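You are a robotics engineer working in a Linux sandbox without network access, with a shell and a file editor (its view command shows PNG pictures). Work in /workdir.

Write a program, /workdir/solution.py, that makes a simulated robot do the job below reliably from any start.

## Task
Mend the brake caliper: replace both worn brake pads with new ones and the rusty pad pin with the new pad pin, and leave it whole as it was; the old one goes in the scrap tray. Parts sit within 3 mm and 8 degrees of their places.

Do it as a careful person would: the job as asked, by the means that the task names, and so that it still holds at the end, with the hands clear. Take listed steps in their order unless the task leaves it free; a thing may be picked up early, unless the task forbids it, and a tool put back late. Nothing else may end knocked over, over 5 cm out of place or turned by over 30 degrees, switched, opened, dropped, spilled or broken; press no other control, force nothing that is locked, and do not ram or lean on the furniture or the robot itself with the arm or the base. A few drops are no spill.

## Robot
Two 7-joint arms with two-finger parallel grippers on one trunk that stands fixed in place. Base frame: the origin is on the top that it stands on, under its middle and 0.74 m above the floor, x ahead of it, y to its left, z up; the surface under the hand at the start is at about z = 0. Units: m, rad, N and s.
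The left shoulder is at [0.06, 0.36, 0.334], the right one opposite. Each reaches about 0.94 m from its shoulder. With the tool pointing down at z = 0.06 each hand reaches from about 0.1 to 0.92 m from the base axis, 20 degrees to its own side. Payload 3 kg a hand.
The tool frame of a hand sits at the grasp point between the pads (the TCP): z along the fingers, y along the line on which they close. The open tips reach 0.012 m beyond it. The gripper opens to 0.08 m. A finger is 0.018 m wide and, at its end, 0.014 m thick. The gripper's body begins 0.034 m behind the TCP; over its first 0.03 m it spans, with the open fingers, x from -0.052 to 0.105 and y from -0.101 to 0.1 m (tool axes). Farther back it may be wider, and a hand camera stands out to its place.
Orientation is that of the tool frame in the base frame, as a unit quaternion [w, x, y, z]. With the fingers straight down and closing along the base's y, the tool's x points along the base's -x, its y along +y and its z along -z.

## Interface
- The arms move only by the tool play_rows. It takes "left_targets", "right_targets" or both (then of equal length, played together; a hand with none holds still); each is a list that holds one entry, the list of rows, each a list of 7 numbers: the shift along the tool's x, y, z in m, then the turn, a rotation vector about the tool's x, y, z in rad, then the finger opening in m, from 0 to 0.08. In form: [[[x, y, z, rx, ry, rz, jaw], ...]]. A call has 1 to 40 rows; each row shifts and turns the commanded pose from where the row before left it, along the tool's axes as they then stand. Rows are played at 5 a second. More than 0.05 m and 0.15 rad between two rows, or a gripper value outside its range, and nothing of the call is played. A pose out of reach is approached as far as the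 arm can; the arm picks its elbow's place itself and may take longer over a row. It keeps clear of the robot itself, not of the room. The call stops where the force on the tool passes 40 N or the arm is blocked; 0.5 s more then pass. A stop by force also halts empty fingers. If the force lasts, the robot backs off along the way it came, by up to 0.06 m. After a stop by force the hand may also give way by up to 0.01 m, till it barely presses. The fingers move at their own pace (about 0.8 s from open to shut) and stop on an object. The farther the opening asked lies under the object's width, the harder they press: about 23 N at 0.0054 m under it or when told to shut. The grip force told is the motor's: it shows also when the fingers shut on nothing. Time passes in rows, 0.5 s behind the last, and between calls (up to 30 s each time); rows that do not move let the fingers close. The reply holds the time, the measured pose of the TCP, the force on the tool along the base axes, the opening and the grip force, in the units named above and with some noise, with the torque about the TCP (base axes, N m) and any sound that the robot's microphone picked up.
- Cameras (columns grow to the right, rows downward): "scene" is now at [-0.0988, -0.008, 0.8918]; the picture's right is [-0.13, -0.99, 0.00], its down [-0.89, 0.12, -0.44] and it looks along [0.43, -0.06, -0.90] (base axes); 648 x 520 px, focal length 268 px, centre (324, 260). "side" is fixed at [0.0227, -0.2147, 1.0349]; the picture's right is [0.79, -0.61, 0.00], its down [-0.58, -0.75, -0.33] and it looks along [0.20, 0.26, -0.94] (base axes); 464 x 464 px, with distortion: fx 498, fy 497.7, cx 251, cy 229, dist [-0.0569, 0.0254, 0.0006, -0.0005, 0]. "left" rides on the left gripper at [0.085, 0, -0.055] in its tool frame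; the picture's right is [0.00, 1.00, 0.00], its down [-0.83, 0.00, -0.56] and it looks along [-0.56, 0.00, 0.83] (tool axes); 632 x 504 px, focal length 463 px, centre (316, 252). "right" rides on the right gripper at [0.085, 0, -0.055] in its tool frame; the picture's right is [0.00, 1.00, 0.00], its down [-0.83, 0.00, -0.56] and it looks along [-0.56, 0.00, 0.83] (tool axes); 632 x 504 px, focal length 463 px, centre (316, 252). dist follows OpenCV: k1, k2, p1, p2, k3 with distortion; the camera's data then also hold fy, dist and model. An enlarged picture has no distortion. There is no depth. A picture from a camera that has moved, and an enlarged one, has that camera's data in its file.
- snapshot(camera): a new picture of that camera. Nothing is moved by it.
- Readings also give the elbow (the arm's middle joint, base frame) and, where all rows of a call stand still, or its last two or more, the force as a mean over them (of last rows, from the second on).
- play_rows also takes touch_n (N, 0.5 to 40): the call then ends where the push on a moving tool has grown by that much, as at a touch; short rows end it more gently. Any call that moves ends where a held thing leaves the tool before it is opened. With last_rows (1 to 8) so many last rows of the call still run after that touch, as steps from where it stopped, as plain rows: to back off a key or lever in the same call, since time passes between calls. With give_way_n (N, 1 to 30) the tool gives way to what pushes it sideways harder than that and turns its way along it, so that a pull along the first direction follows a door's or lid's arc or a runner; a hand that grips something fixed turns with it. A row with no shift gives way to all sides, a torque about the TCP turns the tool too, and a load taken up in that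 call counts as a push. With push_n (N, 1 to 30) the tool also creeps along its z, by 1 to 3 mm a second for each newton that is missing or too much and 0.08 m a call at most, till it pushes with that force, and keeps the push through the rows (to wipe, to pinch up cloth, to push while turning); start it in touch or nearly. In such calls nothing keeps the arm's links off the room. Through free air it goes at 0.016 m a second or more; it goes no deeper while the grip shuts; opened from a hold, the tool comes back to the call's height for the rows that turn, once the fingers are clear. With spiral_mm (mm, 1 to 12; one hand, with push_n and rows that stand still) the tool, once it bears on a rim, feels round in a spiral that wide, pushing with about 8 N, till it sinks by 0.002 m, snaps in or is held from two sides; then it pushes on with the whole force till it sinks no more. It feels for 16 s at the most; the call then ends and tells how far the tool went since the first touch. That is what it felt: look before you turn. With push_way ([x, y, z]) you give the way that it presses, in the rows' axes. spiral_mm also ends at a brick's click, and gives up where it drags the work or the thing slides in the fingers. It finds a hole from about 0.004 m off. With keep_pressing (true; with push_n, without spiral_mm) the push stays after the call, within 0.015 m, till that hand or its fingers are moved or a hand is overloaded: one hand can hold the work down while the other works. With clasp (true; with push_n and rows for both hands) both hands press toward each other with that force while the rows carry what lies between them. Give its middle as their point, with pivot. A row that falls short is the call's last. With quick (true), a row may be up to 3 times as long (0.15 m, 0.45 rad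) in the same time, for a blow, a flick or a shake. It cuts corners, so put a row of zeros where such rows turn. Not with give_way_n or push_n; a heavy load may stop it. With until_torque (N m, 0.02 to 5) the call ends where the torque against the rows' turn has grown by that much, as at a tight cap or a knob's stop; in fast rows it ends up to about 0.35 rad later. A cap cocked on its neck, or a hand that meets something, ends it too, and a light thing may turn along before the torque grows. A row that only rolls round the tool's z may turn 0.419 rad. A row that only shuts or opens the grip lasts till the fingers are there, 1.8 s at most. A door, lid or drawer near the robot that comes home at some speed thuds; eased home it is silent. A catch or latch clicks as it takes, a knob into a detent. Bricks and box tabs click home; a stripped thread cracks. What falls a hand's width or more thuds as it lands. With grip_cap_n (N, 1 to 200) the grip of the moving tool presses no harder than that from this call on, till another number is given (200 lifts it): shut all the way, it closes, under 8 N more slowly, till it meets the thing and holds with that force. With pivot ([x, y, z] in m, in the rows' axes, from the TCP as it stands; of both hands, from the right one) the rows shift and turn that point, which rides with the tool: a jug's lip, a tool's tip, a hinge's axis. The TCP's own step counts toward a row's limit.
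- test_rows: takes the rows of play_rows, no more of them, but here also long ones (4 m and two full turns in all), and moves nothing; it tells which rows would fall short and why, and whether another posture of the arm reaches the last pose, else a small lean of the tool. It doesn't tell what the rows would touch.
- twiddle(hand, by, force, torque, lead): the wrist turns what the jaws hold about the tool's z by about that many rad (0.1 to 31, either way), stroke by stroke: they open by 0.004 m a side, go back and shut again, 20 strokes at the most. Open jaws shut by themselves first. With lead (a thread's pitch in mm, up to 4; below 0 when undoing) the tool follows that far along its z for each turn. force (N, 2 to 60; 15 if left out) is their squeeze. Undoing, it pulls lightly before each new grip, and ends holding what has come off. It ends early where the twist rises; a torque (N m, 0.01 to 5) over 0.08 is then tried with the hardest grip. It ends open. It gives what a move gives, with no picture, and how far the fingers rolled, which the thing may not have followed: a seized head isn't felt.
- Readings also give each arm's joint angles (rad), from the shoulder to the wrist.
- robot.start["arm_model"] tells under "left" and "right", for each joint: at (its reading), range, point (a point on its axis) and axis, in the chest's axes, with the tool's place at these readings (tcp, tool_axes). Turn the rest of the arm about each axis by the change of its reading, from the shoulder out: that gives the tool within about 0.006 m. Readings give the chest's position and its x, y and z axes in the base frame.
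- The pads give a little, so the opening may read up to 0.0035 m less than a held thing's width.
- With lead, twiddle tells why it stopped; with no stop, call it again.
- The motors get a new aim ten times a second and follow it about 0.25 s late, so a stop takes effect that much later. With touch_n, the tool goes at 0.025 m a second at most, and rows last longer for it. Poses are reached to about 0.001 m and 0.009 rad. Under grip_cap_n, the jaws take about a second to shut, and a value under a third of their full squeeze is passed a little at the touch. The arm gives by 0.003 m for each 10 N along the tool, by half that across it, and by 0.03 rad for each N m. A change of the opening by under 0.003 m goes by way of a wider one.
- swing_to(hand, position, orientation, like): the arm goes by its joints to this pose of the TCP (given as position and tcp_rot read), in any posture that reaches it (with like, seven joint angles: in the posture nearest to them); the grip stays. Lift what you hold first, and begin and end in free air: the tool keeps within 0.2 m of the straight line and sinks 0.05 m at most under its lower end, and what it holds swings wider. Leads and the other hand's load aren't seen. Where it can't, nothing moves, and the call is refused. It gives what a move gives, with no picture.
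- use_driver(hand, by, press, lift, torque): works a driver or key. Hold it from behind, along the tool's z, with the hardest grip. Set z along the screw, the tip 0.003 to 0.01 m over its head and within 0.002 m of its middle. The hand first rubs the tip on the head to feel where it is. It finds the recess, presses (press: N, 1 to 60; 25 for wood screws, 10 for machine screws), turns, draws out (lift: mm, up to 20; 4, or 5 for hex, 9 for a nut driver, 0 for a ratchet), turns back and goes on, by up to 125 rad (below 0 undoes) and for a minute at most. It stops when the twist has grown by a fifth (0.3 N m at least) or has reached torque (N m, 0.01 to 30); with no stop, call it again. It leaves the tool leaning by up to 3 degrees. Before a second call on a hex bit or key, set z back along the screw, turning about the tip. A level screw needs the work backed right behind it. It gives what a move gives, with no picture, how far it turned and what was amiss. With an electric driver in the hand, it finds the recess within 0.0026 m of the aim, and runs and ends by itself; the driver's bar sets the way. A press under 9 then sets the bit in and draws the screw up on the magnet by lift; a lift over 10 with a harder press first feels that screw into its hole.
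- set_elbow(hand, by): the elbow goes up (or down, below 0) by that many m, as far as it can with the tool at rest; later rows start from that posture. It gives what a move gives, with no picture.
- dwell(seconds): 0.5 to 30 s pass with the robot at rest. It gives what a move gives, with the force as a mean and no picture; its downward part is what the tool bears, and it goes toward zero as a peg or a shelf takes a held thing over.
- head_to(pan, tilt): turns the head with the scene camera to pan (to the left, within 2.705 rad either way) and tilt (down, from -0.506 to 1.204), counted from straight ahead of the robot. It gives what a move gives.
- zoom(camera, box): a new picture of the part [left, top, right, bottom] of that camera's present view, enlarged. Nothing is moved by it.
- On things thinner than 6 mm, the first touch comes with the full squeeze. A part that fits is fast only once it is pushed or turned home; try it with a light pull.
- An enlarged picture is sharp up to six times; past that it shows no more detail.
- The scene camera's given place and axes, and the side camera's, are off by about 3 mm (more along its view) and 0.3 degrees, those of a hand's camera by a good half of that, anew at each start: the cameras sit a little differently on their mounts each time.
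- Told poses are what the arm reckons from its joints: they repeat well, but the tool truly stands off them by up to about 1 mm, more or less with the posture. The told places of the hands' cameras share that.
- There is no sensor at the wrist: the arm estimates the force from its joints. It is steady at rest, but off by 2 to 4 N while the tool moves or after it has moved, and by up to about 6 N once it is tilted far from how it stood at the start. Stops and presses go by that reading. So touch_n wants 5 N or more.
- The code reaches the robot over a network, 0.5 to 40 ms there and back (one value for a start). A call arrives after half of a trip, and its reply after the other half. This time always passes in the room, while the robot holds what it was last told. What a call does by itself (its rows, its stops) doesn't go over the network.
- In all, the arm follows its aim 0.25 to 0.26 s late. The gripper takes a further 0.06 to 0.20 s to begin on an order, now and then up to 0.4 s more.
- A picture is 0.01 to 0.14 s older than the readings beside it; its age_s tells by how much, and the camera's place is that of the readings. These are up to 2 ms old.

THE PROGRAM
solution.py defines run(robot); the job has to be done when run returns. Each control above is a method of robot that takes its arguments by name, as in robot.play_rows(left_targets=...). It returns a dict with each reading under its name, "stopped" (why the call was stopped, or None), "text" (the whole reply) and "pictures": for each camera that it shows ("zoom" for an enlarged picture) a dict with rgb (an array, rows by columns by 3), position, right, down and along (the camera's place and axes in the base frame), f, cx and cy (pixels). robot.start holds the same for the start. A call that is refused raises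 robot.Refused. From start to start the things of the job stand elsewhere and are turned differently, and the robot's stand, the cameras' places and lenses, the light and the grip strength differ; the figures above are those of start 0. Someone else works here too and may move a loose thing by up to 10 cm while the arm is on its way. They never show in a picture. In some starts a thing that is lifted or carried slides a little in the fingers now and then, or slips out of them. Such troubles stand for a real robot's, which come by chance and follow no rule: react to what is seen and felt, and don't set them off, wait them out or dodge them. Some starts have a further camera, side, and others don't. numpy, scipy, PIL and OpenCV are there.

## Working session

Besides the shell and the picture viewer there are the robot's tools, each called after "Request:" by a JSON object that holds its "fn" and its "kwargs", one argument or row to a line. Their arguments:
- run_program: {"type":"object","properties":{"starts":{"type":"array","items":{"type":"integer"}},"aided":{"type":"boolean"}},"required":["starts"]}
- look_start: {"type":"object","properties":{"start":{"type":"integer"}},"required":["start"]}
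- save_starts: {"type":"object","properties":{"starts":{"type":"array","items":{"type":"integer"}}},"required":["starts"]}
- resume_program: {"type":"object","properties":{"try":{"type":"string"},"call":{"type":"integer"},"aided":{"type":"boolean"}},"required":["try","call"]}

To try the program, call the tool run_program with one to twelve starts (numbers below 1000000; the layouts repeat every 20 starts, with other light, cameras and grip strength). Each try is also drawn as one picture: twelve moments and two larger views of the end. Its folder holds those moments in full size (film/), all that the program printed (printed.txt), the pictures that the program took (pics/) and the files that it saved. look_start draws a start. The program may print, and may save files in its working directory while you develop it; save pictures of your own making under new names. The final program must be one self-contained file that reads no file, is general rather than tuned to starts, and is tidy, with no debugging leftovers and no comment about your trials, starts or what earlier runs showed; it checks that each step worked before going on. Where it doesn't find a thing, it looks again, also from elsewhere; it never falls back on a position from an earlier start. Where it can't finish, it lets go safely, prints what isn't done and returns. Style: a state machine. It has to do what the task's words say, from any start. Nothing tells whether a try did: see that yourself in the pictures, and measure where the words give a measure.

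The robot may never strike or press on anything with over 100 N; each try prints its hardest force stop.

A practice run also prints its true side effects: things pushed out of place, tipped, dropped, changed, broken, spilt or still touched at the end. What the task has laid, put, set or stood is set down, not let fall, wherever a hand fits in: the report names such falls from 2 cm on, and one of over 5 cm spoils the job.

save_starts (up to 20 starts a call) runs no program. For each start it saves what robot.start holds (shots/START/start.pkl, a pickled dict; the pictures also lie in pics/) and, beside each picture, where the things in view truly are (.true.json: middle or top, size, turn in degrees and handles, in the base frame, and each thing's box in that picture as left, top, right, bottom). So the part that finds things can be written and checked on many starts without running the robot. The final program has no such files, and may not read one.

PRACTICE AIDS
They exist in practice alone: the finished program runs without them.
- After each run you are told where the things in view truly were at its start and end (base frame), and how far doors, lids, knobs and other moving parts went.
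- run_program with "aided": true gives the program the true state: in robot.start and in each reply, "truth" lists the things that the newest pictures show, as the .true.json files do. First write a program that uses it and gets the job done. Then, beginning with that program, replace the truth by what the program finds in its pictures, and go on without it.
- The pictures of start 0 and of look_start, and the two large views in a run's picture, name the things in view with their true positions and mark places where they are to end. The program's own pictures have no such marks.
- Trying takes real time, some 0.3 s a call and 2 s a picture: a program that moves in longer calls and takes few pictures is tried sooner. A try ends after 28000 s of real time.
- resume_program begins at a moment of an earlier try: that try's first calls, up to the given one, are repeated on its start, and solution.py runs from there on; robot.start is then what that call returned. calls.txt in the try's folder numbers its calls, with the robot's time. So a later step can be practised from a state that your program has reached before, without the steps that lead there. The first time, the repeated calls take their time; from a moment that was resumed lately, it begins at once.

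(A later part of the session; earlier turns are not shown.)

```bash
cd /workdir; cat src/50_bench.py
```

```text
# ------------------------------------------------------------------------------------ the bench

LEAST_MATCH = {CALIPER: 0.3, HOLDER: 0.38, TRAY: 0.42, LEAFLET: 0.5, RACK: 0.42, PAD: 0.33, PIN: 0.35}
SURE_MATCH = {PAD: 0.42, PIN: 0.47}     # for a part that might be anywhere
LEAST_OWN_MATCH = 0.27
RUST_HUE = 0.75                         # green over red is less than this on rust, more on new metal
STANDING_DOUBT = (5, 5, 2, 0.15, 0.15, 3)
SEATED_DOUBT = (3, 3, 2, 3, 5, 3)
LOOSE_DOUBT = (8, 8, 8, 10, 10, 10)
GUESS_DOUBT = (3, 3, 3, 12, 12, 12)
HELD_DOUBTS = {PAD: ((2, 1, 2, 1, 5, 2), (5, 1.5, 5, 3, 14, 4), (10, 3, 10, 6, 28, 8)),
               PIN: ((2, 1, 2, 0.1, 0.3, 1), (5, 1, 4, 0.1, 10, 3), (10, 2, 8, 0.1, 25, 5))}


def attitudes(model, flat):
    """The ways in which a fallen part may be turned: lying flat, or else leaning on something."""
    if model is PIN:
        leans = [turn(y=angle) for angle in ((-PIN_SLOPE,) if flat else (-55, -30, 30, 55))]
    else:
        tilts = [(0, 0)] if flat else [*circle(30, 6), *circle(60, 8), *circle(85, 4)]
        leans = [turn(*tilt) @ turn(y=90 * side) for tilt in tilts for side in SIDES]
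    return [turn(z=yaw) @ lean for lean in leans for yaw in range(0, 360, 6 if flat else 12)]


def levelled(model, pose, pivot):
    """The pose, turned about a point into the nearest one in which a part lies flat."""
    axis = pose[:3, 0]
    aim = UP * axis[2] if model is PAD else unit(axis * (1, 1, 0)) + UP * np.radians(PIN_SLOPE)
    return about(pivot, turn(*tipped(axis, aim))) @ pose


class Bench:
    """The things of the job, and where they were last seen."""

    def __init__(self):
        self.caliper = caliper = Thing("the caliper", CALIPER)
        self.holder = holder = Thing("the holder of the new parts", HOLDER)
        self.tray = Thing("the scrap tray", TRAY)
        self.obstacles = [Thing("the leaflet", LEAFLET), Thing("the wire rack", RACK)]
        self.fixtures = [caliper, holder, self.tray]
        self.parts = [      # in the order of the work
            Part("the rusty pin", PIN, None, caliper, PIN_SEAT),
            Part("the first worn pad", PAD, None, caliper, PAD_SEATS[0]),
            Part("the second worn pad", PAD, None, caliper, PAD_SEATS[1]),
            Part("the first new pad", PAD, None, holder, PAD_SLOTS[1], PAD_SEATS),
            Part("the second new pad", PAD, None, holder, PAD_SLOTS[0], PAD_SEATS),
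            Part("the new pin", PIN, None, holder, PIN_CRADLE, (PIN_SEAT,))]
        self.things = [Thing("the robot", TRUNK, np.eye(4)), *self.obstacles, *self.fixtures, *self.parts]

    def others(self, *apart):
        return [thing for thing in self.things if thing.pose is not None and thing not in apart]

    def bearer(self, part):
        """The fixture in or over which the part is."""
        for fixture in self.fixtures:
            if part.pose is not None and fixture.pose is not None:
                middle = place(inv(fixture.pose), [part.middle])
                if within(middle[:, :2], fixture.model.corners[:, :2], 0)[0]:
                    return fixture
        return None

    def riders(self, thing):
        return [part for part in self.parts if self.bearer(part) is thing]

    def depth_in_bore(self, pin_pose):
        """How far the tip of a pin is inside the caliper's bore; zero for a pin elsewhere."""
        head, tip = place(inv(self.caliper.pose @ PIN_SEAT) @ pin_pose, [(0, 0, 0), (-PIN_LENGTH, 0, 0)])
        return max(2 - tip[0], 0) if norm(tip[1:]) < 5 and head[0] > max(-4, tip[0] + 40) else 0.0

    def sits_in(self, part, seat):
        offset = inv(self.caliper.pose @ seat) @ part.pose
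        play = (1.5, 4, 6) if part.model is PIN else (4, 4, 4.5)
        return offset[0, 0] > 0.98 and (np.abs(offset[:3, 3]) < play).all()

    def hangs_on_pin(self, part):
        pinned = any(other.model is PIN and self.sits_in(other, PIN_SEAT) for other in self.others(part))
        return pinned and part.model is PAD and distance(part.pose, self.caliper.pose) < 15

    def free_seats(self, pad):
        return [seat for seat in pad.seats
                if not any(other.model is PAD and self.sits_in(other, seat) for other in self.others(pad))]

    def is_done(self, part):
        if part.pose is None:
            return False
        if part.seats:
            return any(self.sits_in(part, seat) for seat in part.seats) or self.hangs_on_pin(part)
        return self.bearer(part) is self.tray and part.middle[2] < TRAY_RIM - 2

    def note(self, thing, pose):
        """Takes a new pose for the thing; what rides on it goes along."""
        if thing in self.fixtures:
            pose = shift(*pose[:3, 3]) @ turn(z=heading(pose))
        if thing.pose is not None:
            if thing in (self.caliper, self.tray) and norm(rotation_between(thing.pose, pose)) > 90:
                pose = pose @ turn(z=180)
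            for part in self.riders(thing):
                part.pose = pose @ inv(thing.pose) @ part.pose
        thing.pose = rolled_upright(pose) if thing.model is PIN else pose

    def sighting(self, thing, pose, picture, doubt):
        return fit(thing.model, pose, picture, doubt, self.others(thing))

    def confirm(self, thing, picture, doubt):
        """Looks for the thing near its noted pose, and notes it anew if it is there."""
        sighting = self.sighting(thing, thing.pose, picture, doubt)
        if sighting.weight < LEAST_MATCH[thing.model] or sighting.in_view < 0.3:
            return False
        self.note(thing, self.at_rest(thing, sighting.pose, picture) if thing in self.parts else sighting.pose)
        return True

    def hunt_fixture(self, thing, arm, spot, radius):
        """Looks for a standing thing within a radius of a spot, and notes it if it is there."""
        model, sought = thing.model, RACK_FOOT if thing.model is RACK else thing.model
        standing = model.resting(np.eye(4), 0)
        middle = np.array([*spot[:2], place(standing, [sought.middle])[0, 2]])
        cell = sought.radius / 45
        picture = arm.picture(middle, radius + model.radius)
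        guesses = EdgeMap(picture, middle, radius + model.radius, cell).likely_poses(
            sought, [standing @ turn(z=angle) for angle in range(0, 360, 5)], max(8, radius // 14))
        hiders = self.others(thing, *self.riders(thing))
        best = max((fit(model, guess, picture, (3 * cell, 3 * cell, 1, 0.3, 0.3, 4), hiders) for guess in guesses),
                   key=lambda sighting: sighting.merit, default=None)
        if best is None:
            return False
        if picture.focal < 2 * norm(picture.pose[:3, 3] - middle):
            picture = arm.picture(place(best.pose, [model.middle])[0], 1.2 * model.radius)
            best = fit(model, best.pose, picture, STANDING_DOUBT, hiders)
        if best.weight < LEAST_MATCH[model] or best.in_view < 0.5:
            return False
        self.note(thing, best.pose)
        return True

    def nests(self, part):
        """The poses in which the caliper or the holder would hold the part."""
        if part.model is PIN:
            return [self.holder.pose @ PIN_CRADLE, *(self.caliper.pose @ PIN_SEAT @ shift(x) for x in range(0, 45, 4))]
        return [fixture.pose @ berth @ way for way in (np.eye(4), shift(-5) @ turn(z=180))
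                for fixture, berths in ((self.caliper, PAD_SEATS), (self.holder, PAD_SLOTS)) for berth in berths]

    def settled(self, part, pose, picture, play):
        """The pose, slid a little along the line of sight until the part rests on something; None if it cannot."""
        way = unit(picture.pose[:3, 3] - place(pose, [part.model.middle])[0])
        poses = np.array([shift(*way * length) @ pose for length in sorted(np.arange(-play, play, 0.5), key=abs)])
        gaps = self.room(place(poses, part.model.skin), 3, part)
        possible = (np.abs(gaps) < 2.5) & (self.room(place(poses, part.model.cores), 3, part) > 0)
        misfits = np.where(possible, np.abs(gaps) + 0.05 * np.arange(len(poses)), np.inf)
        return poses[misfits.argmin()] if possible.any() else None

    def at_rest(self, part, pose, picture):
        """The pose in which a part was seen, with the distance and the tilt of a loose one set right."""
        if any(distance(pose, nest) < 7 for nest in self.nests(part)):
            return pose
        flat = levelled(part.model, pose, place(pose, [part.model.middle])[0])
        guesses = [flat, pose] if norm(rotation_between(pose, flat)) < 8 else [pose]
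        resting = (self.settled(part, guess, picture, 5) for guess in guesses)
        return next((each for each in resting if each is not None), pose)

    def could_be(self, part, sighting, picture, least, play):
        """Whether a sighting is of no other part, has edges of its own, and is in a pose in which it can lie."""
        model, pose = part.model, sighting.pose
        twins = [other.pose for other in self.others(part) if other.model is model]
        here, *others = (picture.pixels(place(each, model.cores[:2])) for each in (pose, *twins))
        return (sighting.in_view > 0.35
                and all(norm(here - there, axis=1).max() > 7 * picture.scale(model, pose) for there in others)
                and own_match(model, pose, picture, self.others(part)) > least
                and self.settled(part, pose, picture, play) is not None)

    def colour_fits(self, part, pose, picture):
        """Whether the tab or head is rusty just if the part is scrap. Its top is judged: the rest mirrors the bench."""
        body = part.model.bodies[0]
        top = body.planes[np.argmax(body.planes[:, :3] @ (pose[2, :3] + unit((inv(pose) @ picture.pose)[:3, 3])))]
        corners = body.rings[np.abs(body.rings @ top[:3] + top[3]) < 0.01]
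        marks = place(pose, (corners + 2 * corners.mean(0)) / 3)
        hues = [green / red for red, green, _ in picture.colours(marks[picture.shows(marks, self.others(part))])]
        return not hues or (np.median(hues) > RUST_HUE) == bool(part.seats)

    def examine(self, part, arm, pose):
        """The sighting of a part near a pose, in an enlarged picture; None if it is not there."""
        picture = arm.picture(place(pose, [part.model.middle])[0], part.model.radius + 12)
        poses = [pose] if part.model is PIN else [pose, pose @ turn(z=180)]
        sightings = [self.sighting(part, each, picture, doubt)
                     for each in poses for doubt in (GUESS_DOUBT, LOOSE_DOUBT)]
        for sighting in best_first(sightings):
            if (sighting.weight > SURE_MATCH[part.model] and self.colour_fits(part, sighting.pose, picture)
                    and self.could_be(part, sighting, picture, LEAST_OWN_MATCH, 8)):
                sighting.pose = self.at_rest(part, sighting.pose, picture)
                return sighting
        return None

    def suspects(self, part, picture, middle, radius, known, flat):
        """Poses in a region of a picture that are worth a closer look."""
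        model = part.model
        nests = [nest for nest in self.nests(part) if flat and not known and norm(nest[:3, 3] - middle) < radius]
        lying = [model.resting(attitude, middle[2]) for attitude in attitudes(model, flat)]
        wedged = [shift(z=15) @ nest @ about(model.middle, turn(x=angle))
                  for nest in nests[:2] for angle in range(0, 360, 6) if model is PAD]
        edges = EdgeMap(picture, middle + 6 * UP, radius, 0.9, known)
        guesses = nests + edges.likely_poses(model, lying, 14) + edges.likely_poses(model, wedged, 10)
        sightings = best_first(self.sighting(part, guess, picture, GUESS_DOUBT) for guess in guesses)
        likely = (each.pose for each in sightings if self.could_be(part, each, picture, LEAST_OWN_MATCH / 2, 20))
        return distinct(likely, 4, radius // 30)

    def hunt_part(self, part, arm, spot):
        """Sightings of a part on the table around a spot, on the holder or on the caliper, the best first."""
        found = []
        regions = ((spot + 8 * UP, 230, self.others()), (self.holder.middle, 110, ()),
                   (self.caliper.pose[:3, 3], 90, ()))
        for flat, (middle, radius, known) in itertools.product((True, False), regions):
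            poses = self.suspects(part, arm.picture(middle, radius), middle, radius, known, flat)
            found += filter(None, (self.examine(part, arm, pose) for pose in poses))
            if any(each.weight > SURE_MATCH[part.model] + 0.12 for each in found):
                break
        return best_first(found)

    def obscurity(self, model, pose, eye):
        """How badly a part in that pose would show from the eye: hidden, far off or, if a pad, edge on."""
        corners, sight = place(pose, model.corners), place(pose, [model.middle])[0] - eye
        hidden = np.any([thing.covers(corners, eye) for thing in self.others()], axis=0).mean()
        edge_on = max(1 - 3 * abs(unit(sight) @ pose[:3, 0]), 0) if model is PAD else 0
        return hidden + norm(sight) / 500 + edge_on

    def room(self, points, limit, *apart):
        """For each set of points: its least gap to the table and the things, up to the limit."""
        flat = np.reshape(points, (-1, 3))
        gaps = np.min([flat[:, 2], *(thing.gaps(flat, limit) for thing in self.others(*apart))], axis=0)
        return gaps.reshape(np.shape(points)[:-1]).min(-1)

    def bare_spots(self, overview):
        """Spots on the table where the overview shows nothing but the mat, and where no thing has come since."""
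        grid = np.array([(x, y, 0.0) for x in range(180, 451, 30) for y in range(-330, 331, 30)])

        def tints(points):
            colours = overview.colours(points)
            return colours / colours.sum(-1, keepdims=True)

        mat = np.median(tints(grid[overview.shows(grid)]), axis=0)
        patch = np.array([(x, y, 0.0) for radius in (12, 28, 44) for x, y in circle(radius, 16)])
        return [spot for spot in grid
                if overview.shows(spot + patch).all() and norm(tints(spot + patch) - mat, axis=1).max() < 0.04
                and self.room(spot + 1.3 * patch + 8 * UP, 8) > 7]
```

```bash
cd /workdir; cat src/60_plans.py
```

```text
# ------------------------------------------------------------------------------------- planning

MOST_SLANT = 62.0
REGRIP_COST = 30.0
PIN_STANDOFF = PIN_LENGTH + 5


def shortfall(margin, needed, wanted):
    """From 0 where a margin is as wanted to 1 where it is just as needed; below that infinite."""
    return max(wanted - margin, 0) / (wanted - needed) if margin >= needed else np.inf


@dataclass
class Route:
    poses: list
    angles: np.ndarray          # of the joints at its beginning
    cost: float
    history: np.ndarray = None  # of the joint angles, until the hand is back from the place of work


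@dataclass(eq=False)
class Plan:
    """One way for an arm to do a step."""
    arm: Arm
    tools: list                 # the tool's poses at the place of work
    width: float                # of what is between the fingers
    cost: float
    sidestep: tuple = NO_STEP   # from there to where the hand comes down and rises
    grip: Grip = None
    lifted: Part = None         # the part that is picked up
    laid: list = ()             # the poses that a part takes while it is laid down
    seat: np.ndarray = None     # the pose in the caliper at which a part is let go
    onward: "Plan" = None       # the step after this one, which has to be possible as well
    opening: float = None       # the widest for which there is room
    route: Route = None

    def __post_init__(self):
        span, roll = self.arm.posture(self.tools[-1])
        self.cost += slant(self.tools[-1]) / 15 + 3 * shortfall(180 - abs(roll), 10, 55)
        self.cost += 8 * shortfall(norm(span), 130, 300) + 3 * shortfall(720 - norm(span), 5, 70)
        self.cost += self.onward.cost if self.onward else 0

    def way_in(self, far, near):
        """The poses from one distance before the place of work to another."""
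        return [backed(self.tools[0], length, self.sidestep)
                for length in (far, np.clip(norm(self.sidestep), near, far), near)]

    def visit(self):
        """The poses from the travel height to the place of work and back."""
        return [*self.way_in(np.inf, 0),
                *(backed(self.tools[-1], length, self.sidestep) for length in (0, norm(self.sidestep), np.inf))]

    def resembles(self, other):
        apart = np.abs(self.tools[0] - other.tools[0])
        return self.arm is other.arm and apart[:, :3].max() < 0.2 and apart.max() < 10

    def crowding(self, bench, *checks, slack=0.0):
        """The cost of how near points come to things; a check is points, gaps needed and wanted, and a weight."""
        cost = 0.0
        for points, needed, wanted, weight in checks:
            if cost < np.inf:
                points = np.reshape(points, (-1, 3))
                gap = min(bench.room(points, wanted), self.arm.neighbour.gaps(points, wanted).min())
                cost += weight * shortfall(gap + slack, needed, wanted)
        return cost

    def hindrance(self, bench, slack=0.0):
        """The cost of tight spots for the hand on its way in and out; infinite where there is no room."""
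        lengths = (0, 12, 30, 50, 75, 110, 160, 220, 290)
        tools = [self.tools[-1], *(backed(self.tools[0], length, self.sidestep) for length in lengths)]
        if distance(self.tools[0], self.tools[-1]) > 5:
            tools += [backed(self.tools[-1], length) for length in lengths[2::2]]
        tools = np.array(tools)
        for spare, risk in ((12, 0.0), (6, 1.5)):
            self.opening = min(self.width + spare, 80.0)
            cost = risk + self.crowding(bench, (place(tools, finger_skin(self.opening)), 0.1, 1, 0.5), slack=slack)
            if cost < np.inf:
                break
        if self.laid and cost < np.inf:
            swept = place(np.array(self.laid), self.arm.load.model.skin)
            swept[..., 2] = np.maximum(swept[..., 2], swept[..., 2].min() + 8)
            cost += self.crowding(bench, (swept[:-1], 2.5, 5, 2), (swept[-1], -10, 5, 8))
        if cost < np.inf:
            cost += self.crowding(bench, (place(tools, HAND_BONES), ARM_RADIUS, ARM_RADIUS + 10, 1),
                                  (place(tools, HAND_SKIN), 4, 20, 4), slack=2 * slack)
        if self.lifted and cost < np.inf:
            swept = place(tools[2:] @ inv(self.grip.pose), self.lifted.model.skin).reshape(-1, 3)
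            cost += 3 * shortfall(bench.room(swept, 1, self.lifted), -4, -1)
        return cost + (self.onward.hindrance(bench, slack) if self.onward and cost < np.inf else 0)

    def strain(self, bench, route):
        """The cost of how the whole arm moves on a route and at the place of work."""
        linkage, tools = self.arm.linkage, np.array(route.poses[2:-2])
        if self.crowding(bench, (place(tools, finger_skin(80)), 30, 31, 1), (place(tools, HAND_SKIN), 10, 11, 1)) > 2:
            return np.inf
        route.history = linkage.follow(route.angles, route.poses + self.visit())
        if route.history is None:
            return np.inf
        history = route.history[min(3, len(route.history) - 1):]
        leeway, twist = np.abs(history[:, None] - linkage.limits).min(), abs(history[-1, 2])
        bones = [linkage.bones(angles) for angles in history]
        return (4 * shortfall(leeway, 0, 0.1) + 2 * max(twist - 0.7, 0)
                + self.crowding(bench, (bones, ARM_RADIUS, ARM_RADIUS + 30, 4)))

    def rehearse(self, bench, outsets=None):
        """Chooses the best route from one of the outsets, and gives its cost."""
        visit = self.visit()
        routes = [Route([start, *self.arm.route(start, visit[0], height)], angles, cost + height / 1000)
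                  for start, angles, cost in outsets or self.arm.outsets() for height in (TRAVEL_HEIGHT, 400, 500)]
        cost, self.route = next(cheapest(routes, lambda route: self.strain(bench, route)), (np.inf, None))
        if self.onward and self.route:
            cost += self.onward.rehearse(bench, [(visit[-1], self.route.history[-1], 0.0)])
        return cost


def cheapest(plans, *surcharges, limit=np.inf):
    """The plans with their whole costs, cheapest first. A surcharge is worked out only when it may matter."""
    queue = [(plan.cost, number, 0, plan) for number, plan in enumerate(plans)]
    heapq.heapify(queue)
    while queue and queue[0][0] < limit:
        cost, number, paid, plan = heapq.heappop(queue)
        if paid == len(surcharges):
            yield cost, plan
        else:
            heapq.heappush(queue, (cost + surcharges[paid](plan), number, paid + 1, plan))


def sidesteps(tool):
    """Steps by which a leaning hand may come in under something, with their costs."""
    yield NO_STEP, 0.0
    if slant(tool) > 10:
        back = -unit(tool[:3, 2] * (1, 1, 0))
        yield 30 * back + 30 * UP, 0.5
        yield 70 * back + 25 * UP, 1.0


def lookouts(arm, eye, target, rolls):
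    """Plans to hold the camera at the eye, with the target in the free upper part of its picture."""
    camera = shift(*eye) @ turn(*tipped(-UP, np.subtract(target, eye))) @ DOWN
    for roll in rolls:
        tool = camera @ turn(z=roll) @ turn(x=-15 if arm.load else -4) @ inv(arm.mount)
        yield Plan(arm, [tool], 80.0, norm(rotation_between(arm.aim, tool)) / 90)


def vantages(spot):
    """Eyes and spots on the table to look at, in ever wider rings around a spot."""
    for aside, outward in (([(0, 0)], 0), (circle(150, 4), 0.4), (circle(240, 6), 1)):
        for offset in aside:
            eye = np.clip(spot[:2] + offset, (150, -380), (440, 380))
            yield np.append(eye, 480), np.append(spot[:2] + np.multiply(offset, outward), 0)


def fittings(arm, bench, part, grip, held):
    """Plans to bring a part that is held so to a free seat in the caliper."""
    if not grip.proper:
        return
    if part.model is PIN:
        choices = [(PIN_SEAT @ turn(x=roll), (PIN_STANDOFF, 1.5), 0.0) for roll in (0, -20, 20)]
        held = squared(held)
    else:
        choices = [(seat @ shift(z=height), (0,), height / 4)
                   for seat in bench.free_seats(part) for height in (0, 6, 12)]
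    for seat, stations, cost in choices:
        tools = [bench.caliper.pose @ seat @ shift(x) @ inv(held) for x in stations]
        if slant(tools[0]) < MOST_SLANT:
            yield Plan(arm, tools, grip.width, cost, seat=seat)


def cost_to_reach_into(arm, bench, tray):
    plans = [Plan(arm, [spot @ shift(z=20) @ turn(z=yaw) @ DOWN], TAB_WIDTH, 0.0)
             for spot, _ in tray_spots(tray, PAD) for yaw in range(0, 360, 45)]
    return np.mean(sorted(min(plan.cost + plan.hindrance(bench), 10) for plan in plans)[:8])


def usable(grips, bench, part):
    """The grips for which there is room right at the part, each with the risk that the fingers snag as they close."""
    def room(points, *apart):
        if not len(grips):
            return np.zeros(0)
        return bench.room([place(part.pose @ grip.pose, points(grip)) for grip in grips], 5, *apart)

    grips = np.array([grip for grip in grips if grip and slant(part.pose @ grip.pose) < MOST_SLANT])
    grips = grips[room(lambda grip: finger_skin(min(grip.width + 6, 80))) > 0.1]
    grips = grips[room(lambda _: HAND_SKIN[::3]) > 4]
    wide, shut = room(lambda grip: finger_skin(grip.width + 12), part), room(lambda grip: finger_skin(grip.width), part)
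    return zip(grips, 3 * np.maximum(np.minimum(wide, 1.5) - shut, 0))


def pickings(arms, bench, part, grips):
    """Plans to pick a part up; those from which it gets to its place easily cost less."""
    depth = bench.depth_in_bore(part.pose) if part.model is PIN else 0
    guided = depth > 0 or part.model is PAD and part.pose[2, 2] > 0.95
    scrapping = {arm: cost_to_reach_into(arm, bench, bench.tray) for arm in arms if not part.seats}
    for (grip, risk), arm in itertools.product(usable(grips, bench, part), arms):
        tool = part.pose @ grip.pose
        tools = [tool, shift(*bench.caliper.pose[:3, 0] * depth) @ tool]
        if part.seats:
            sequels = [(plan, 0.0) for plan in fittings(arm, bench, part, grip, inv(grip.pose))]
            sequels.append((None, REGRIP_COST))
        else:
            sequels = [(None, scrapping[arm])]
        steps = [(NO_STEP, 0.0)] if guided else sidesteps(tool)
        for (step, detour), (onward, delay) in itertools.product(steps, sequels):
            yield Plan(arm, tools, grip.width, grip.cost + risk + detour + delay, step, grip, None if guided else part,
                       onward=onward)


def hinging(load, pitch, lean):
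    """Poses of tool and pad while the pad, with its foot pressed on the ground, hinges in the fingers to a lean."""
    hinge = place(load.pose, [PAD_HINGE])[0]
    tools, poses = [], []
    for angle in np.linspace(0, lean - pitch - lean_in_hand(load.pose), 7):
        held = about(hinge, turn(y=angle)) @ load.pose
        pose = DOWN @ turn(y=pitch) @ held
        poses.append(PAD.resting(shift(*-place(pose, [(0, 0, -PAD_FOOT)])[0]) @ pose, -0.7))
        tools.append(poses[-1] @ inv(held))
    return tools, poses


def lean_in_hand(held):
    """How far the foot of a held pad has swung toward the camera."""
    return np.degrees(np.arctan2(-held[0, 2], -held[2, 2]))


def toppled(model, pose):
    """The pose in which a part ends that is let go while it leans on its lowest point."""
    corners = place(pose, model.corners)
    return model.resting(levelled(model, pose, corners[corners[:, 2].argmin()]), 0)


def ways_to_lay(load, grip):
    """Ways to lay a held part flat near the origin: the poses of the tool and of the part, and a cost."""
    for side, pitch in itertools.product(SIDES, (20, 12, 0)):
        if grip.proper and grip.width == TAB_WIDTH and 10 < pitch + side * lean_in_hand(load.pose) < 70:
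            tools, poses = hinging(load, side * pitch, side * 76)
            yield tools, [*poses, toppled(PAD, poses[-1])], (20 - pitch) / 10 + (side < 0)
    axis = (DOWN @ load.pose)[:3, 0]
    for aim in [axis * (1, 1, 0)] if load.model is PIN else [UP, -UP]:
        levelling = tipped(axis, aim)
        for angle in {min(norm(levelling), limit) for limit in (0, 15, 30, 45) if norm(levelling) - limit < 65}:
            for roll in (0, -20, 20) if load.model is PIN else (0,):
                pose = load.model.resting(turn(*unit(levelling) * angle) @ DOWN @ load.pose @ turn(x=roll), 0.3)
                yield [pose @ inv(load.pose)], [pose, toppled(load.model, pose)], (norm(levelling) - angle) / 8


def layings(arm, grip, ways, spots):
    """Plans for these ways of setting the held part down, at each spot (a pose and a cost) and turned every way."""
    for (tools, poses, cost), (spot, remoteness), yaw in itertools.product(ways, spots, range(0, 360, 30)):
        frame = spot @ turn(z=yaw) @ shift(*-place(poses[-1], [arm.load.model.middle])[0, :2])
        yield Plan(arm, frame @ tools, grip.width, cost + remoteness + (yaw % 90 > 0), laid=list(frame @ poses))


def prospect(arms, bench, part, pose):
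    """How much harder than usual it would be to go on with a part that lies so."""
    part.pose = pose
    plans = pickings(arms, bench, part, [grip for grip in GRIPS[part.model] if grip.proper and grip.cost < 3])
    ranking = cheapest(plans, lambda plan: plan.hindrance(bench),
                       lambda plan: plan.rehearse(bench, [(plan.arm.ready, READY_ANGLES, 0.0)]), limit=REGRIP_COST)
    cost, _ = next(ranking, (REGRIP_COST + 5, None))
    part.pose = None
    return max(cost - (17 if part.model is PAD else 7), 0)


def tray_spots(tray, model):
    """Spots in the tray; those that leave the most room for the other parts cost least."""
    best = (34, 0) if model is PIN else (24, 38)
    for x, y in itertools.product((-best[0], 0, best[0]), (-38, 0, 38)):
        yield tray.pose @ shift(x, y, TRAY_FLOOR), norm(np.abs((x, y)) - best) / 15
```

```bash
cd /workdir; cat src/70_job.py
```

```text
# -------------------------------------------------------------------------------------- the job

class State(Enum):
    SURVEY = auto()         # calibrate the cameras and look over the bench
    TAKE_STOCK = auto()     # see which way the caliper faces and where the parts sit
    CHOOSE = auto()         # decide what is to be done next
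    SEARCH = auto()         # look for a missing thing from several sides
    APPROACH = auto()       # bring a hand over the part and look at it closely
    GRASP = auto()
    DRAW_OUT = auto()       # take the part clear and see how it sits in the fingers
    SCRAP = auto()
    FIT_PAD = auto()
    FIT_PIN = auto()
    SET_ASIDE = auto()      # lay a part on the table to take it anew
    INSPECT = auto()        # look over the finished work
    GIVE_UP = auto()
    LEAVE = auto()
    END = auto()


OVERVIEW_EYE, BENCH_MIDDLE = np.array([330.0, 0.0, 700.0]), np.array([350.0, 0.0, 0.0])
BENCH_BACK = np.array([(500.0, y, 0.0) for y in (0, -220, 220)])
HOVER = 60.0
SKEWS = (-36, -18, 18, 36)
SWINGS = (-90, -60, -30, 30, 60, 90)
MOST_SETBACKS = 18
MOST_STATES = 400
MOST_TESTS = 60
HINGE_GRIP, PAD_PUSH, PIN_PUSH, MOST_PULL = 6.0, 14.0, 26.0, 30.0   # N
PROBES = ((0, -0.8), (0, -2.6), (1.8, -0.8), (-1.8, -0.8), (0, 1))  # where the pin's tip feels for the bore, in turn


class Job:
    """The state machine. Each state is the method of its name, which gives the next state."""

    def __init__(self, robot):
        self.robot = robot
        self.arms = [Arm(robot, "right"), Arm(robot, "left")]
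        self.bench = Bench()
        self.part = self.bench.parts[0]
        self.plan = None                    # of the latest pick
        self.attempt, self.failures = None, []      # the latest plan, and those that came to grief
        self.probes = itertools.cycle(PROBES)
        self.overview = None
        self.missing, self.last_seen = None, {}
        self.stock_taken = self.inspected = False

    def run(self):
        state = State.SURVEY
        for count in itertools.count():
            if (count > MOST_STATES or self.part.setbacks > MOST_SETBACKS) and state is not State.LEAVE:
                state = State.GIVE_UP
            try:
                state = getattr(self, state.name.lower())()
            except (Trouble, self.robot.Refused) as trouble:
                state = self.after_trouble(state, trouble)
            if state is State.END:
                return

    def after_trouble(self, state, trouble):
        print(f"{state.name}, {self.part.name}: {trouble}")
        self.part.setbacks += 1
        if isinstance(trouble, Slipped):
            self.last_seen[self.part] = self.arm.tool[:3, 3]
        elif self.attempt:
            self.failures += [self.attempt] * (4 if isinstance(trouble, Blocked) else 1)
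        if state is State.GIVE_UP:
            return State.LEAVE
        return State.DRAW_OUT if self.arm.load else State.CHOOSE

    # Helpers of the states

    def best_plan(self, plans, *surcharges):
        """The cheapest of the plans that has room and is in reach. Its arm takes over; the other is parked."""
        self.attempt = None
        self.arm.withdraw()
        at_work = self.arm
        ranking = cheapest(
            plans, lambda plan: (plan.arm is not at_work) + 1.5 * sum(map(plan.resembles, self.failures)),
            lambda plan: plan.hindrance(self.bench), lambda plan: plan.rehearse(self.bench), *surcharges)
        for _, plan in itertools.islice(ranking, MOST_TESTS):
            if plan.arm is not self.arm:
                self.arm.park()
                self.arm = plan.arm
            if self.arm.parked or plan.route.angles is READY_ANGLES:
                self.arm.swing(READY_ANGLES)
            plan.rehearse(self.bench, self.arm.outsets()[:1])
            if plan.route and self.arm.reaches(plan.route.poses + plan.visit()):
                self.attempt = plan
                return plan
        raise NoRoom("no hand has room for it")

    def go_in(self, plan, short=0.0):
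        """Brings the hand to this far before the plan's first pose."""
        self.arm.move(*plan.route.poses, pace=FAST)
        self.arm.exit = plan.way_in(np.inf, 0)[1] if any(plan.sidestep) else None
        self.arm.move(*plan.way_in(np.inf, short))
        self.arm.settle()

    def look_from(self, eye, target, rolls=range(0, 360, 30)):
        arms = [self.arm] if self.arm.load else self.arms
        plan = self.best_plan(plan for arm in arms for plan in lookouts(arm, eye, target, rolls))
        if not self.arm.load:
            self.arm.opening = 80.0
        self.go_in(plan)

    def look_over(self, fixture):
        """Looks down on a fixture and finds it anew, as it may have been moved."""
        away = unit((fixture.middle - self.bench.caliper.middle) * (1, 1, 0))
        self.look_from(fixture.middle * (1, 1, 0) + 30 * away + (0, 0, 400), fixture.middle)
        return self.bench.hunt_fixture(fixture, self.arm, fixture.middle, 110)

    def confirm(self, thing, doubt):
        return self.bench.confirm(thing, self.arm.picture(thing.middle, thing.model.radius + 12), doubt)

    def miss(self, thing):
        """Leads to the search for a thing that is not where it was."""
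        if thing.pose is not None:
            self.last_seen[thing] = thing.middle
        if thing in self.bench.parts:
            thing.pose = None
        self.missing = thing
        return State.SEARCH

    def find_part(self, part, spot):
        """Looks for a part around a spot. What looks like it has to do so from a second side as well."""
        bench, first_eye = self.bench, (self.arm.tool @ self.arm.mount)[:3, 3]
        for pose in distinct((each.pose for each in bench.hunt_part(part, self.arm, spot)), 10, 2):
            middle = place(pose, [part.model.middle])[0]
            eyes = [eye - 70 * UP for eye, _ in vantages(middle) if norm(eye - first_eye) > 90]
            self.look_from(min(eyes, key=lambda eye: bench.obscurity(part.model, pose, eye)), middle)
            sighting = bench.examine(part, self.arm, pose)
            if sighting:
                bench.note(part, sighting.pose)
                return True
        return False

    def see_load(self):
        """Sees how the part sits in the fingers now."""
        arm, load = self.arm, self.arm.load
        picture = arm.picture(place(arm.tool, [load.middle])[0], load.model.radius + 8, past_load=False)
        sightings = [fit(load.model, arm.tool @ load.pose, picture, doubt)
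                     for doubt in HELD_DOUBTS[load.model] + (() if self.plan.grip.cost < 4 else (GUESS_DOUBT,))]
        if max(sighting.weight for sighting in sightings) < SURE_MATCH[load.model]:
            swung = (about(FINGER_TIP * UP, turn(y=angle)) @ load.pose for angle in SWINGS)
            sightings += [fit(load.model, arm.tool @ pose, picture, HELD_DOUBTS[load.model][-1]) for pose in swung]
        best = max(sighting.weight for sighting in sightings)
        sighting = next(sighting for sighting in sightings if sighting.weight > best - 0.02)
        if sighting.weight < LEAST_MATCH[load.model]:
            return False
        load.pose = inv(arm.tool) @ sighting.pose
        return True

    def plan_to_fit(self):
        """The plan to fit the held part; None if the grip does not allow it."""
        if self.failures and self.failures[-1] is self.attempt:
            self.look_over(self.bench.caliper)
        with contextlib.suppress(NoRoom):
            return self.best_plan(fittings(self.arm, self.bench, self.part, self.plan.grip, self.arm.load.pose))
        return None

    def check_place(self, fixture, doubt):
        """Looks whether the part has stayed where it was put."""
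        if not self.look_over(fixture):
            return self.miss(fixture)
        return State.CHOOSE if self.confirm(self.part, doubt) else self.miss(self.part)

    def let_go(self, plan, pose):
        """Opens the fingers; the part is expected to come to rest in that pose."""
        self.bench.note(self.part, pose)
        self.arm.open(plan.opening)

    def lay_down(self, plan):
        """From over its spot: sets the part on the ground, lets a pad hinge over until it lies, and lets go."""
        arm = self.arm
        arm.move(backed(plan.tools[0], 35))
        self.see_load()
        planned, actual = place(np.array([plan.laid[0], plan.tools[0] @ arm.load.pose]), arm.load.model.corners)
        if abs(planned[:, 2].min() - actual[:, 2].min()) > 2.5:
            raise Trouble("it has slid in the fingers")
        if arm.ease_down(plan.tools[0]) and distance(arm.tool, plan.tools[0]) > 15:
            raise Trouble("something is in the way where it was to lie")
        if len(plan.tools) > 1:
            arm.squeeze(HINGE_GRIP)
            arm.move(*plan.tools[1:], pace=GENTLE)
        self.let_go(plan, plan.laid[-1])
        arm.withdraw()

    def table_spots(self):
        spots = self.bench.bare_spots(self.overview)
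        costs = [norm((spot - self.bench.caliper.middle)[:2]) / 100 + abs(spot[1]) / 100 for spot in spots]
        return [(shift(*spots[index]), costs[index]) for index in np.argsort(costs)[:40]]

    # The states

    def survey(self):
        for arm in self.arms:
            arm.calibrate()
            if arm is not self.arm:
                arm.park()
        self.look_from(OVERVIEW_EYE, BENCH_MIDDLE, rolls=(90, 270))
        self.overview = self.arm.picture()
        for fixture in self.bench.fixtures:
            self.bench.hunt_fixture(fixture, self.arm, BENCH_MIDDLE, 330)
        for obstacle, spot in itertools.product(self.bench.obstacles, BENCH_BACK):
            if obstacle.pose is None:
                self.look_from(OVERVIEW_EYE + spot * (0, 0.5, 0), spot, rolls=(90, 270))
                self.bench.hunt_fixture(obstacle, self.arm, spot, 330)
        return State.CHOOSE

    def take_stock(self):
        caliper, rusty_pin = self.bench.caliper, self.bench.parts[0]
        aside = np.append(circle(20, 7)[self.part.setbacks % 7] * self.part.setbacks, 240)
        self.look_from(caliper.middle + aside, caliper.middle)
        picture = self.arm.picture(caliper.middle, CALIPER.radius)
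        if not self.bench.confirm(caliper, picture, STANDING_DOUBT):
            return self.miss(caliper)
        poses = [caliper.pose, caliper.pose @ turn(z=180)]
        matches = [self.bench.sighting(rusty_pin, pose @ PIN_SEAT, picture, (2, 1, 1, 1, 1, 1)).match for pose in poses]
        if max(matches) < 1.3 * min(matches):
            raise Trouble("it is not clear on which side its head is")
        caliper.pose = poses[np.argmax(matches)]
        for part in self.bench.parts:
            part.pose = part.source.pose @ part.berth
        self.stock_taken = True
        return State.CHOOSE

    def choose(self):
        if self.overview is None:
            return State.SURVEY
        for fixture in self.bench.fixtures:
            if fixture.pose is None:
                return self.miss(fixture)
        if not self.stock_taken:
            return State.TAKE_STOCK
        if self.arm.load:
            if not self.part.seats:
                return State.SCRAP
            return State.FIT_PIN if self.part.model is PIN else State.FIT_PAD
        for part in self.bench.parts:
            if not self.bench.is_done(part):
                self.part, self.inspected = part, False
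                return self.miss(part) if part.pose is None else State.APPROACH
        return State.LEAVE if self.inspected else State.INSPECT

    def search(self):
        thing, bench = self.missing, self.bench
        self.part.setbacks += 1
        loose = thing in bench.parts
        if loose:
            for fixture in (bench.holder, bench.tray):
                if not self.look_over(fixture):
                    return self.miss(fixture)
        for eye, spot in vantages(self.last_seen.get(thing, BENCH_MIDDLE)):
            with contextlib.suppress(NoRoom):
                self.look_from(eye, spot)
                if self.find_part(thing, spot) if loose else bench.hunt_fixture(thing, self.arm, spot, 170):
                    return State.CHOOSE
        print(f"SEARCH: {thing.name} is nowhere to be seen")
        return State.GIVE_UP

    def approach(self):
        part, bearer = self.part, self.bench.bearer(self.part)
        grips = GRIPS[part.model]
        grips = grips + [skewed(grip, part, angle) for grip in grips for angle in SKEWS if part in self.last_seen]
        try:
            self.plan = self.best_plan(pickings(self.arms, self.bench, part, grips))
        except NoRoom:
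            self.miss(part)
            raise
        self.arm.opening = max(self.plan.opening, 36.0)
        self.go_in(self.plan, HOVER)
        if bearer in (self.bench.caliper, self.bench.holder) and not self.confirm(bearer, STANDING_DOUBT):
            return self.miss(bearer)
        hidden = part.model is PIN and self.bench.depth_in_bore(part.pose) > 0
        if not hidden and not self.confirm(part, SEATED_DOUBT if bearer is part.source else LOOSE_DOUBT):
            return self.miss(part)
        planned, tool = self.plan.tools[0], part.pose @ self.plan.grip.pose
        self.plan.tools = [tool]
        if distance(planned, tool) > 8 or self.plan.hindrance(self.bench, slack=1.0) == np.inf:
            raise Trouble("it does not lie as it seemed to")
        return State.GRASP

    def grasp(self):
        arm, part, grip = self.arm, self.part, self.plan.grip
        tool = self.plan.tools[0]
        arm.opening = self.plan.opening
        arm.move(*self.plan.way_in(HOVER - 5, 30))
        skimming = part.model is PAD and self.bench.room(place(tool, finger_skin(grip.width)), 2, part) < 0.9
        if arm.ease_down(shift(z=-0.8 * skimming) @ tool) and distance(arm.tool, tool) > 2.5:
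            self.miss(part)
            raise Trouble("the fingers met something on their way to it")
        arm.squeeze()
        if not (grip.width - 3.5 if grip.proper else 2) < arm.gap < grip.width + 2:
            arm.open(self.plan.opening)
            self.miss(part)
            raise Trouble("the fingers did not close on it as they should")
        turned = grip.square and arm.gap < grip.square.width + 1
        held = inv(grip.square.pose) if turned else inv(arm.tool) @ part.pose
        arm.load, part.pose = Thing(part.name, part.model, squared(held) if part.model is PIN else held), None
        return State.DRAW_OUT

    def draw_out(self):
        arm = self.arm
        depth = self.bench.depth_in_bore(arm.tool @ arm.load.pose) if self.part.model is PIN else 0
        if depth > 0:
            clear = shift(*self.bench.caliper.pose[:3, 0] * (depth + 8)) @ arm.aim
        else:
            clear = backed(arm.aim, 40) if arm.exit is None else arm.exit
        start = arm.aim
        arm.squeeze()
        if arm.feel(clear, pace=GENTLE, force=MOST_PULL):
            arm.move(start, pace=GENTLE)
            self.let_go(self.plan, arm.tool @ arm.load.pose)
            raise Blocked("it does not come free")
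        arm.withdraw()
        arm.settle()
        return State.CHOOSE if self.see_load() or not self.part.seats else State.SET_ASIDE

    def scrap(self):
        arm, tray, grip = self.arm, self.bench.tray, self.plan.grip
        try:
            plan = self.best_plan(layings(arm, grip, ways_to_lay(arm.load, grip), tray_spots(tray, self.part.model)))
        except NoRoom:
            return State.SET_ASIDE
        self.go_in(plan, 100)
        sighting = self.bench.sighting(tray, tray.pose, arm.picture(), STANDING_DOUBT)
        if sighting.in_view > 0.15 and (sighting.match < 0.3 or distance(sighting.pose, tray.pose) > 8):
            self.look_over(tray)
            raise Trouble("the scrap tray is not where it was")
        self.lay_down(plan)
        return self.check_place(tray, (12, 8, 8, 10, 20, 10))

    def fit_pad(self):
        arm, caliper = self.arm, self.bench.caliper
        plan = self.plan_to_fit()
        if plan is None:
            return State.SET_ASIDE
        self.go_in(plan, 75)
        self.confirm(caliper, STANDING_DOUBT)
        if not self.see_load():
            raise Trouble("it is not seen clearly in the fingers")

        def tool(inward, height):
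            return caliper.pose @ plan.seat @ shift(-inward, 0, height - plan.seat[2, 3]) @ inv(arm.load.pose)

        # The foot enters well clear of the housing's edge, then moves out so that the lining passes the disc.
        arm.move(tool(2, 70), tool(2, 58), pace=GENTLE)
        arm.settle()
        arm.feel(tool(2, 54), tool(2, 31), tool(-0.6, 29), tool(-0.6, 22), tool(0, 16), tool(0, plan.seat[2, 3] - 1),
                 force=PAD_PUSH)
        if distance(arm.tool, tool(0, 0)) > 14:
            raise Trouble("it caught on its way into the caliper")
        self.let_go(plan, tool(0, 0.5) @ arm.load.pose)
        arm.move(backed(arm.aim, 20), pace=GENTLE)
        return self.check_place(caliper, SEATED_DOUBT)

    def fit_pin(self):
        arm, caliper = self.arm, self.bench.caliper
        plan = self.plan_to_fit()
        if plan is None:
            return State.SET_ASIDE
        probe = np.array(next(self.probes))

        def tool(outward, aside=probe):
            return caliper.pose @ shift(outward, *aside) @ plan.seat @ inv(squared(arm.load.pose))

        self.go_in(plan, 80)
        arm.move(backed(plan.tools[-1], 50))
        arm.settle()
        self.confirm(caliper, STANDING_DOUBT)
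        arm.move(backed(tool(PIN_STANDOFF + 8), 40), tool(PIN_STANDOFF + 8))
        arm.settle()
        if not self.see_load():
            raise Trouble("it is not seen clearly in the fingers")
        arm.move(tool(PIN_STANDOFF + 4), tool(PIN_STANDOFF), pace=GENTLE)
        arm.settle()
        if arm.feel(tool(PIN_STANDOFF - 2), tool(PIN_LENGTH - 6), pace=CREEPING, force=10):
            raise Trouble("its tip missed the bore")
        if arm.feel(tool(18, probe / 2), force=15) or arm.feel(tool(10, probe / 2), pace=CREEPING, force=15):
            raise Trouble("it caught on its way through the pads")
        arm.feel(tool(-4, probe / 2), pace=CREEPING, force=PIN_PUSH)
        self.probes = itertools.cycle(PROBES)
        self.let_go(plan, arm.tool @ arm.load.pose)
        arm.move(backed(arm.aim, 15), pace=GENTLE)
        return self.check_place(caliper, SEATED_DOUBT)

    def set_aside(self):
        arm, grip = self.arm, self.plan.grip
        plan = self.best_plan(layings(arm, grip, ways_to_lay(arm.load, grip), self.table_spots()),
                              lambda plan: prospect(self.arms, self.bench, self.part, plan.laid[-1]))
        self.go_in(plan, 35)
        self.lay_down(plan)
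        return self.miss(self.part)

    def inspect(self):
        self.inspected = True
        for fixture, doubt in ((self.bench.caliper, SEATED_DOUBT), (self.bench.tray, LOOSE_DOUBT)):
            if not self.look_over(fixture):
                return self.miss(fixture)
            for part in self.bench.riders(fixture):
                if not self.confirm(part, doubt):
                    return self.miss(part)
        return State.CHOOSE

    def give_up(self):
        arm = self.arm
        with contextlib.suppress(Trouble):
            if arm.load:
                self.set_aside()
        if arm.load:
            arm.feel(shift(z=-arm.aim[2, 3]) @ arm.aim, pace=GENTLE)
            arm.open(self.plan.opening)
        return State.LEAVE

    def leave(self):
        try:
            self.arm.park()
        except (Trouble, self.robot.Refused) as trouble:
            print(f"The hand could not be parked: {trouble}")
        undone = [f"{part.name} is not in {'its seat' if part.seats else 'the scrap tray'}"
                  for part in self.bench.parts if not self.bench.is_done(part)]
        print("Not done: " + "; ".join(undone) + "." if undone else
              "Done: the new pads and the new pin are in the caliper, the old ones in the scrap tray.")
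        return State.END


def run(robot):
    Job(robot).run()
```

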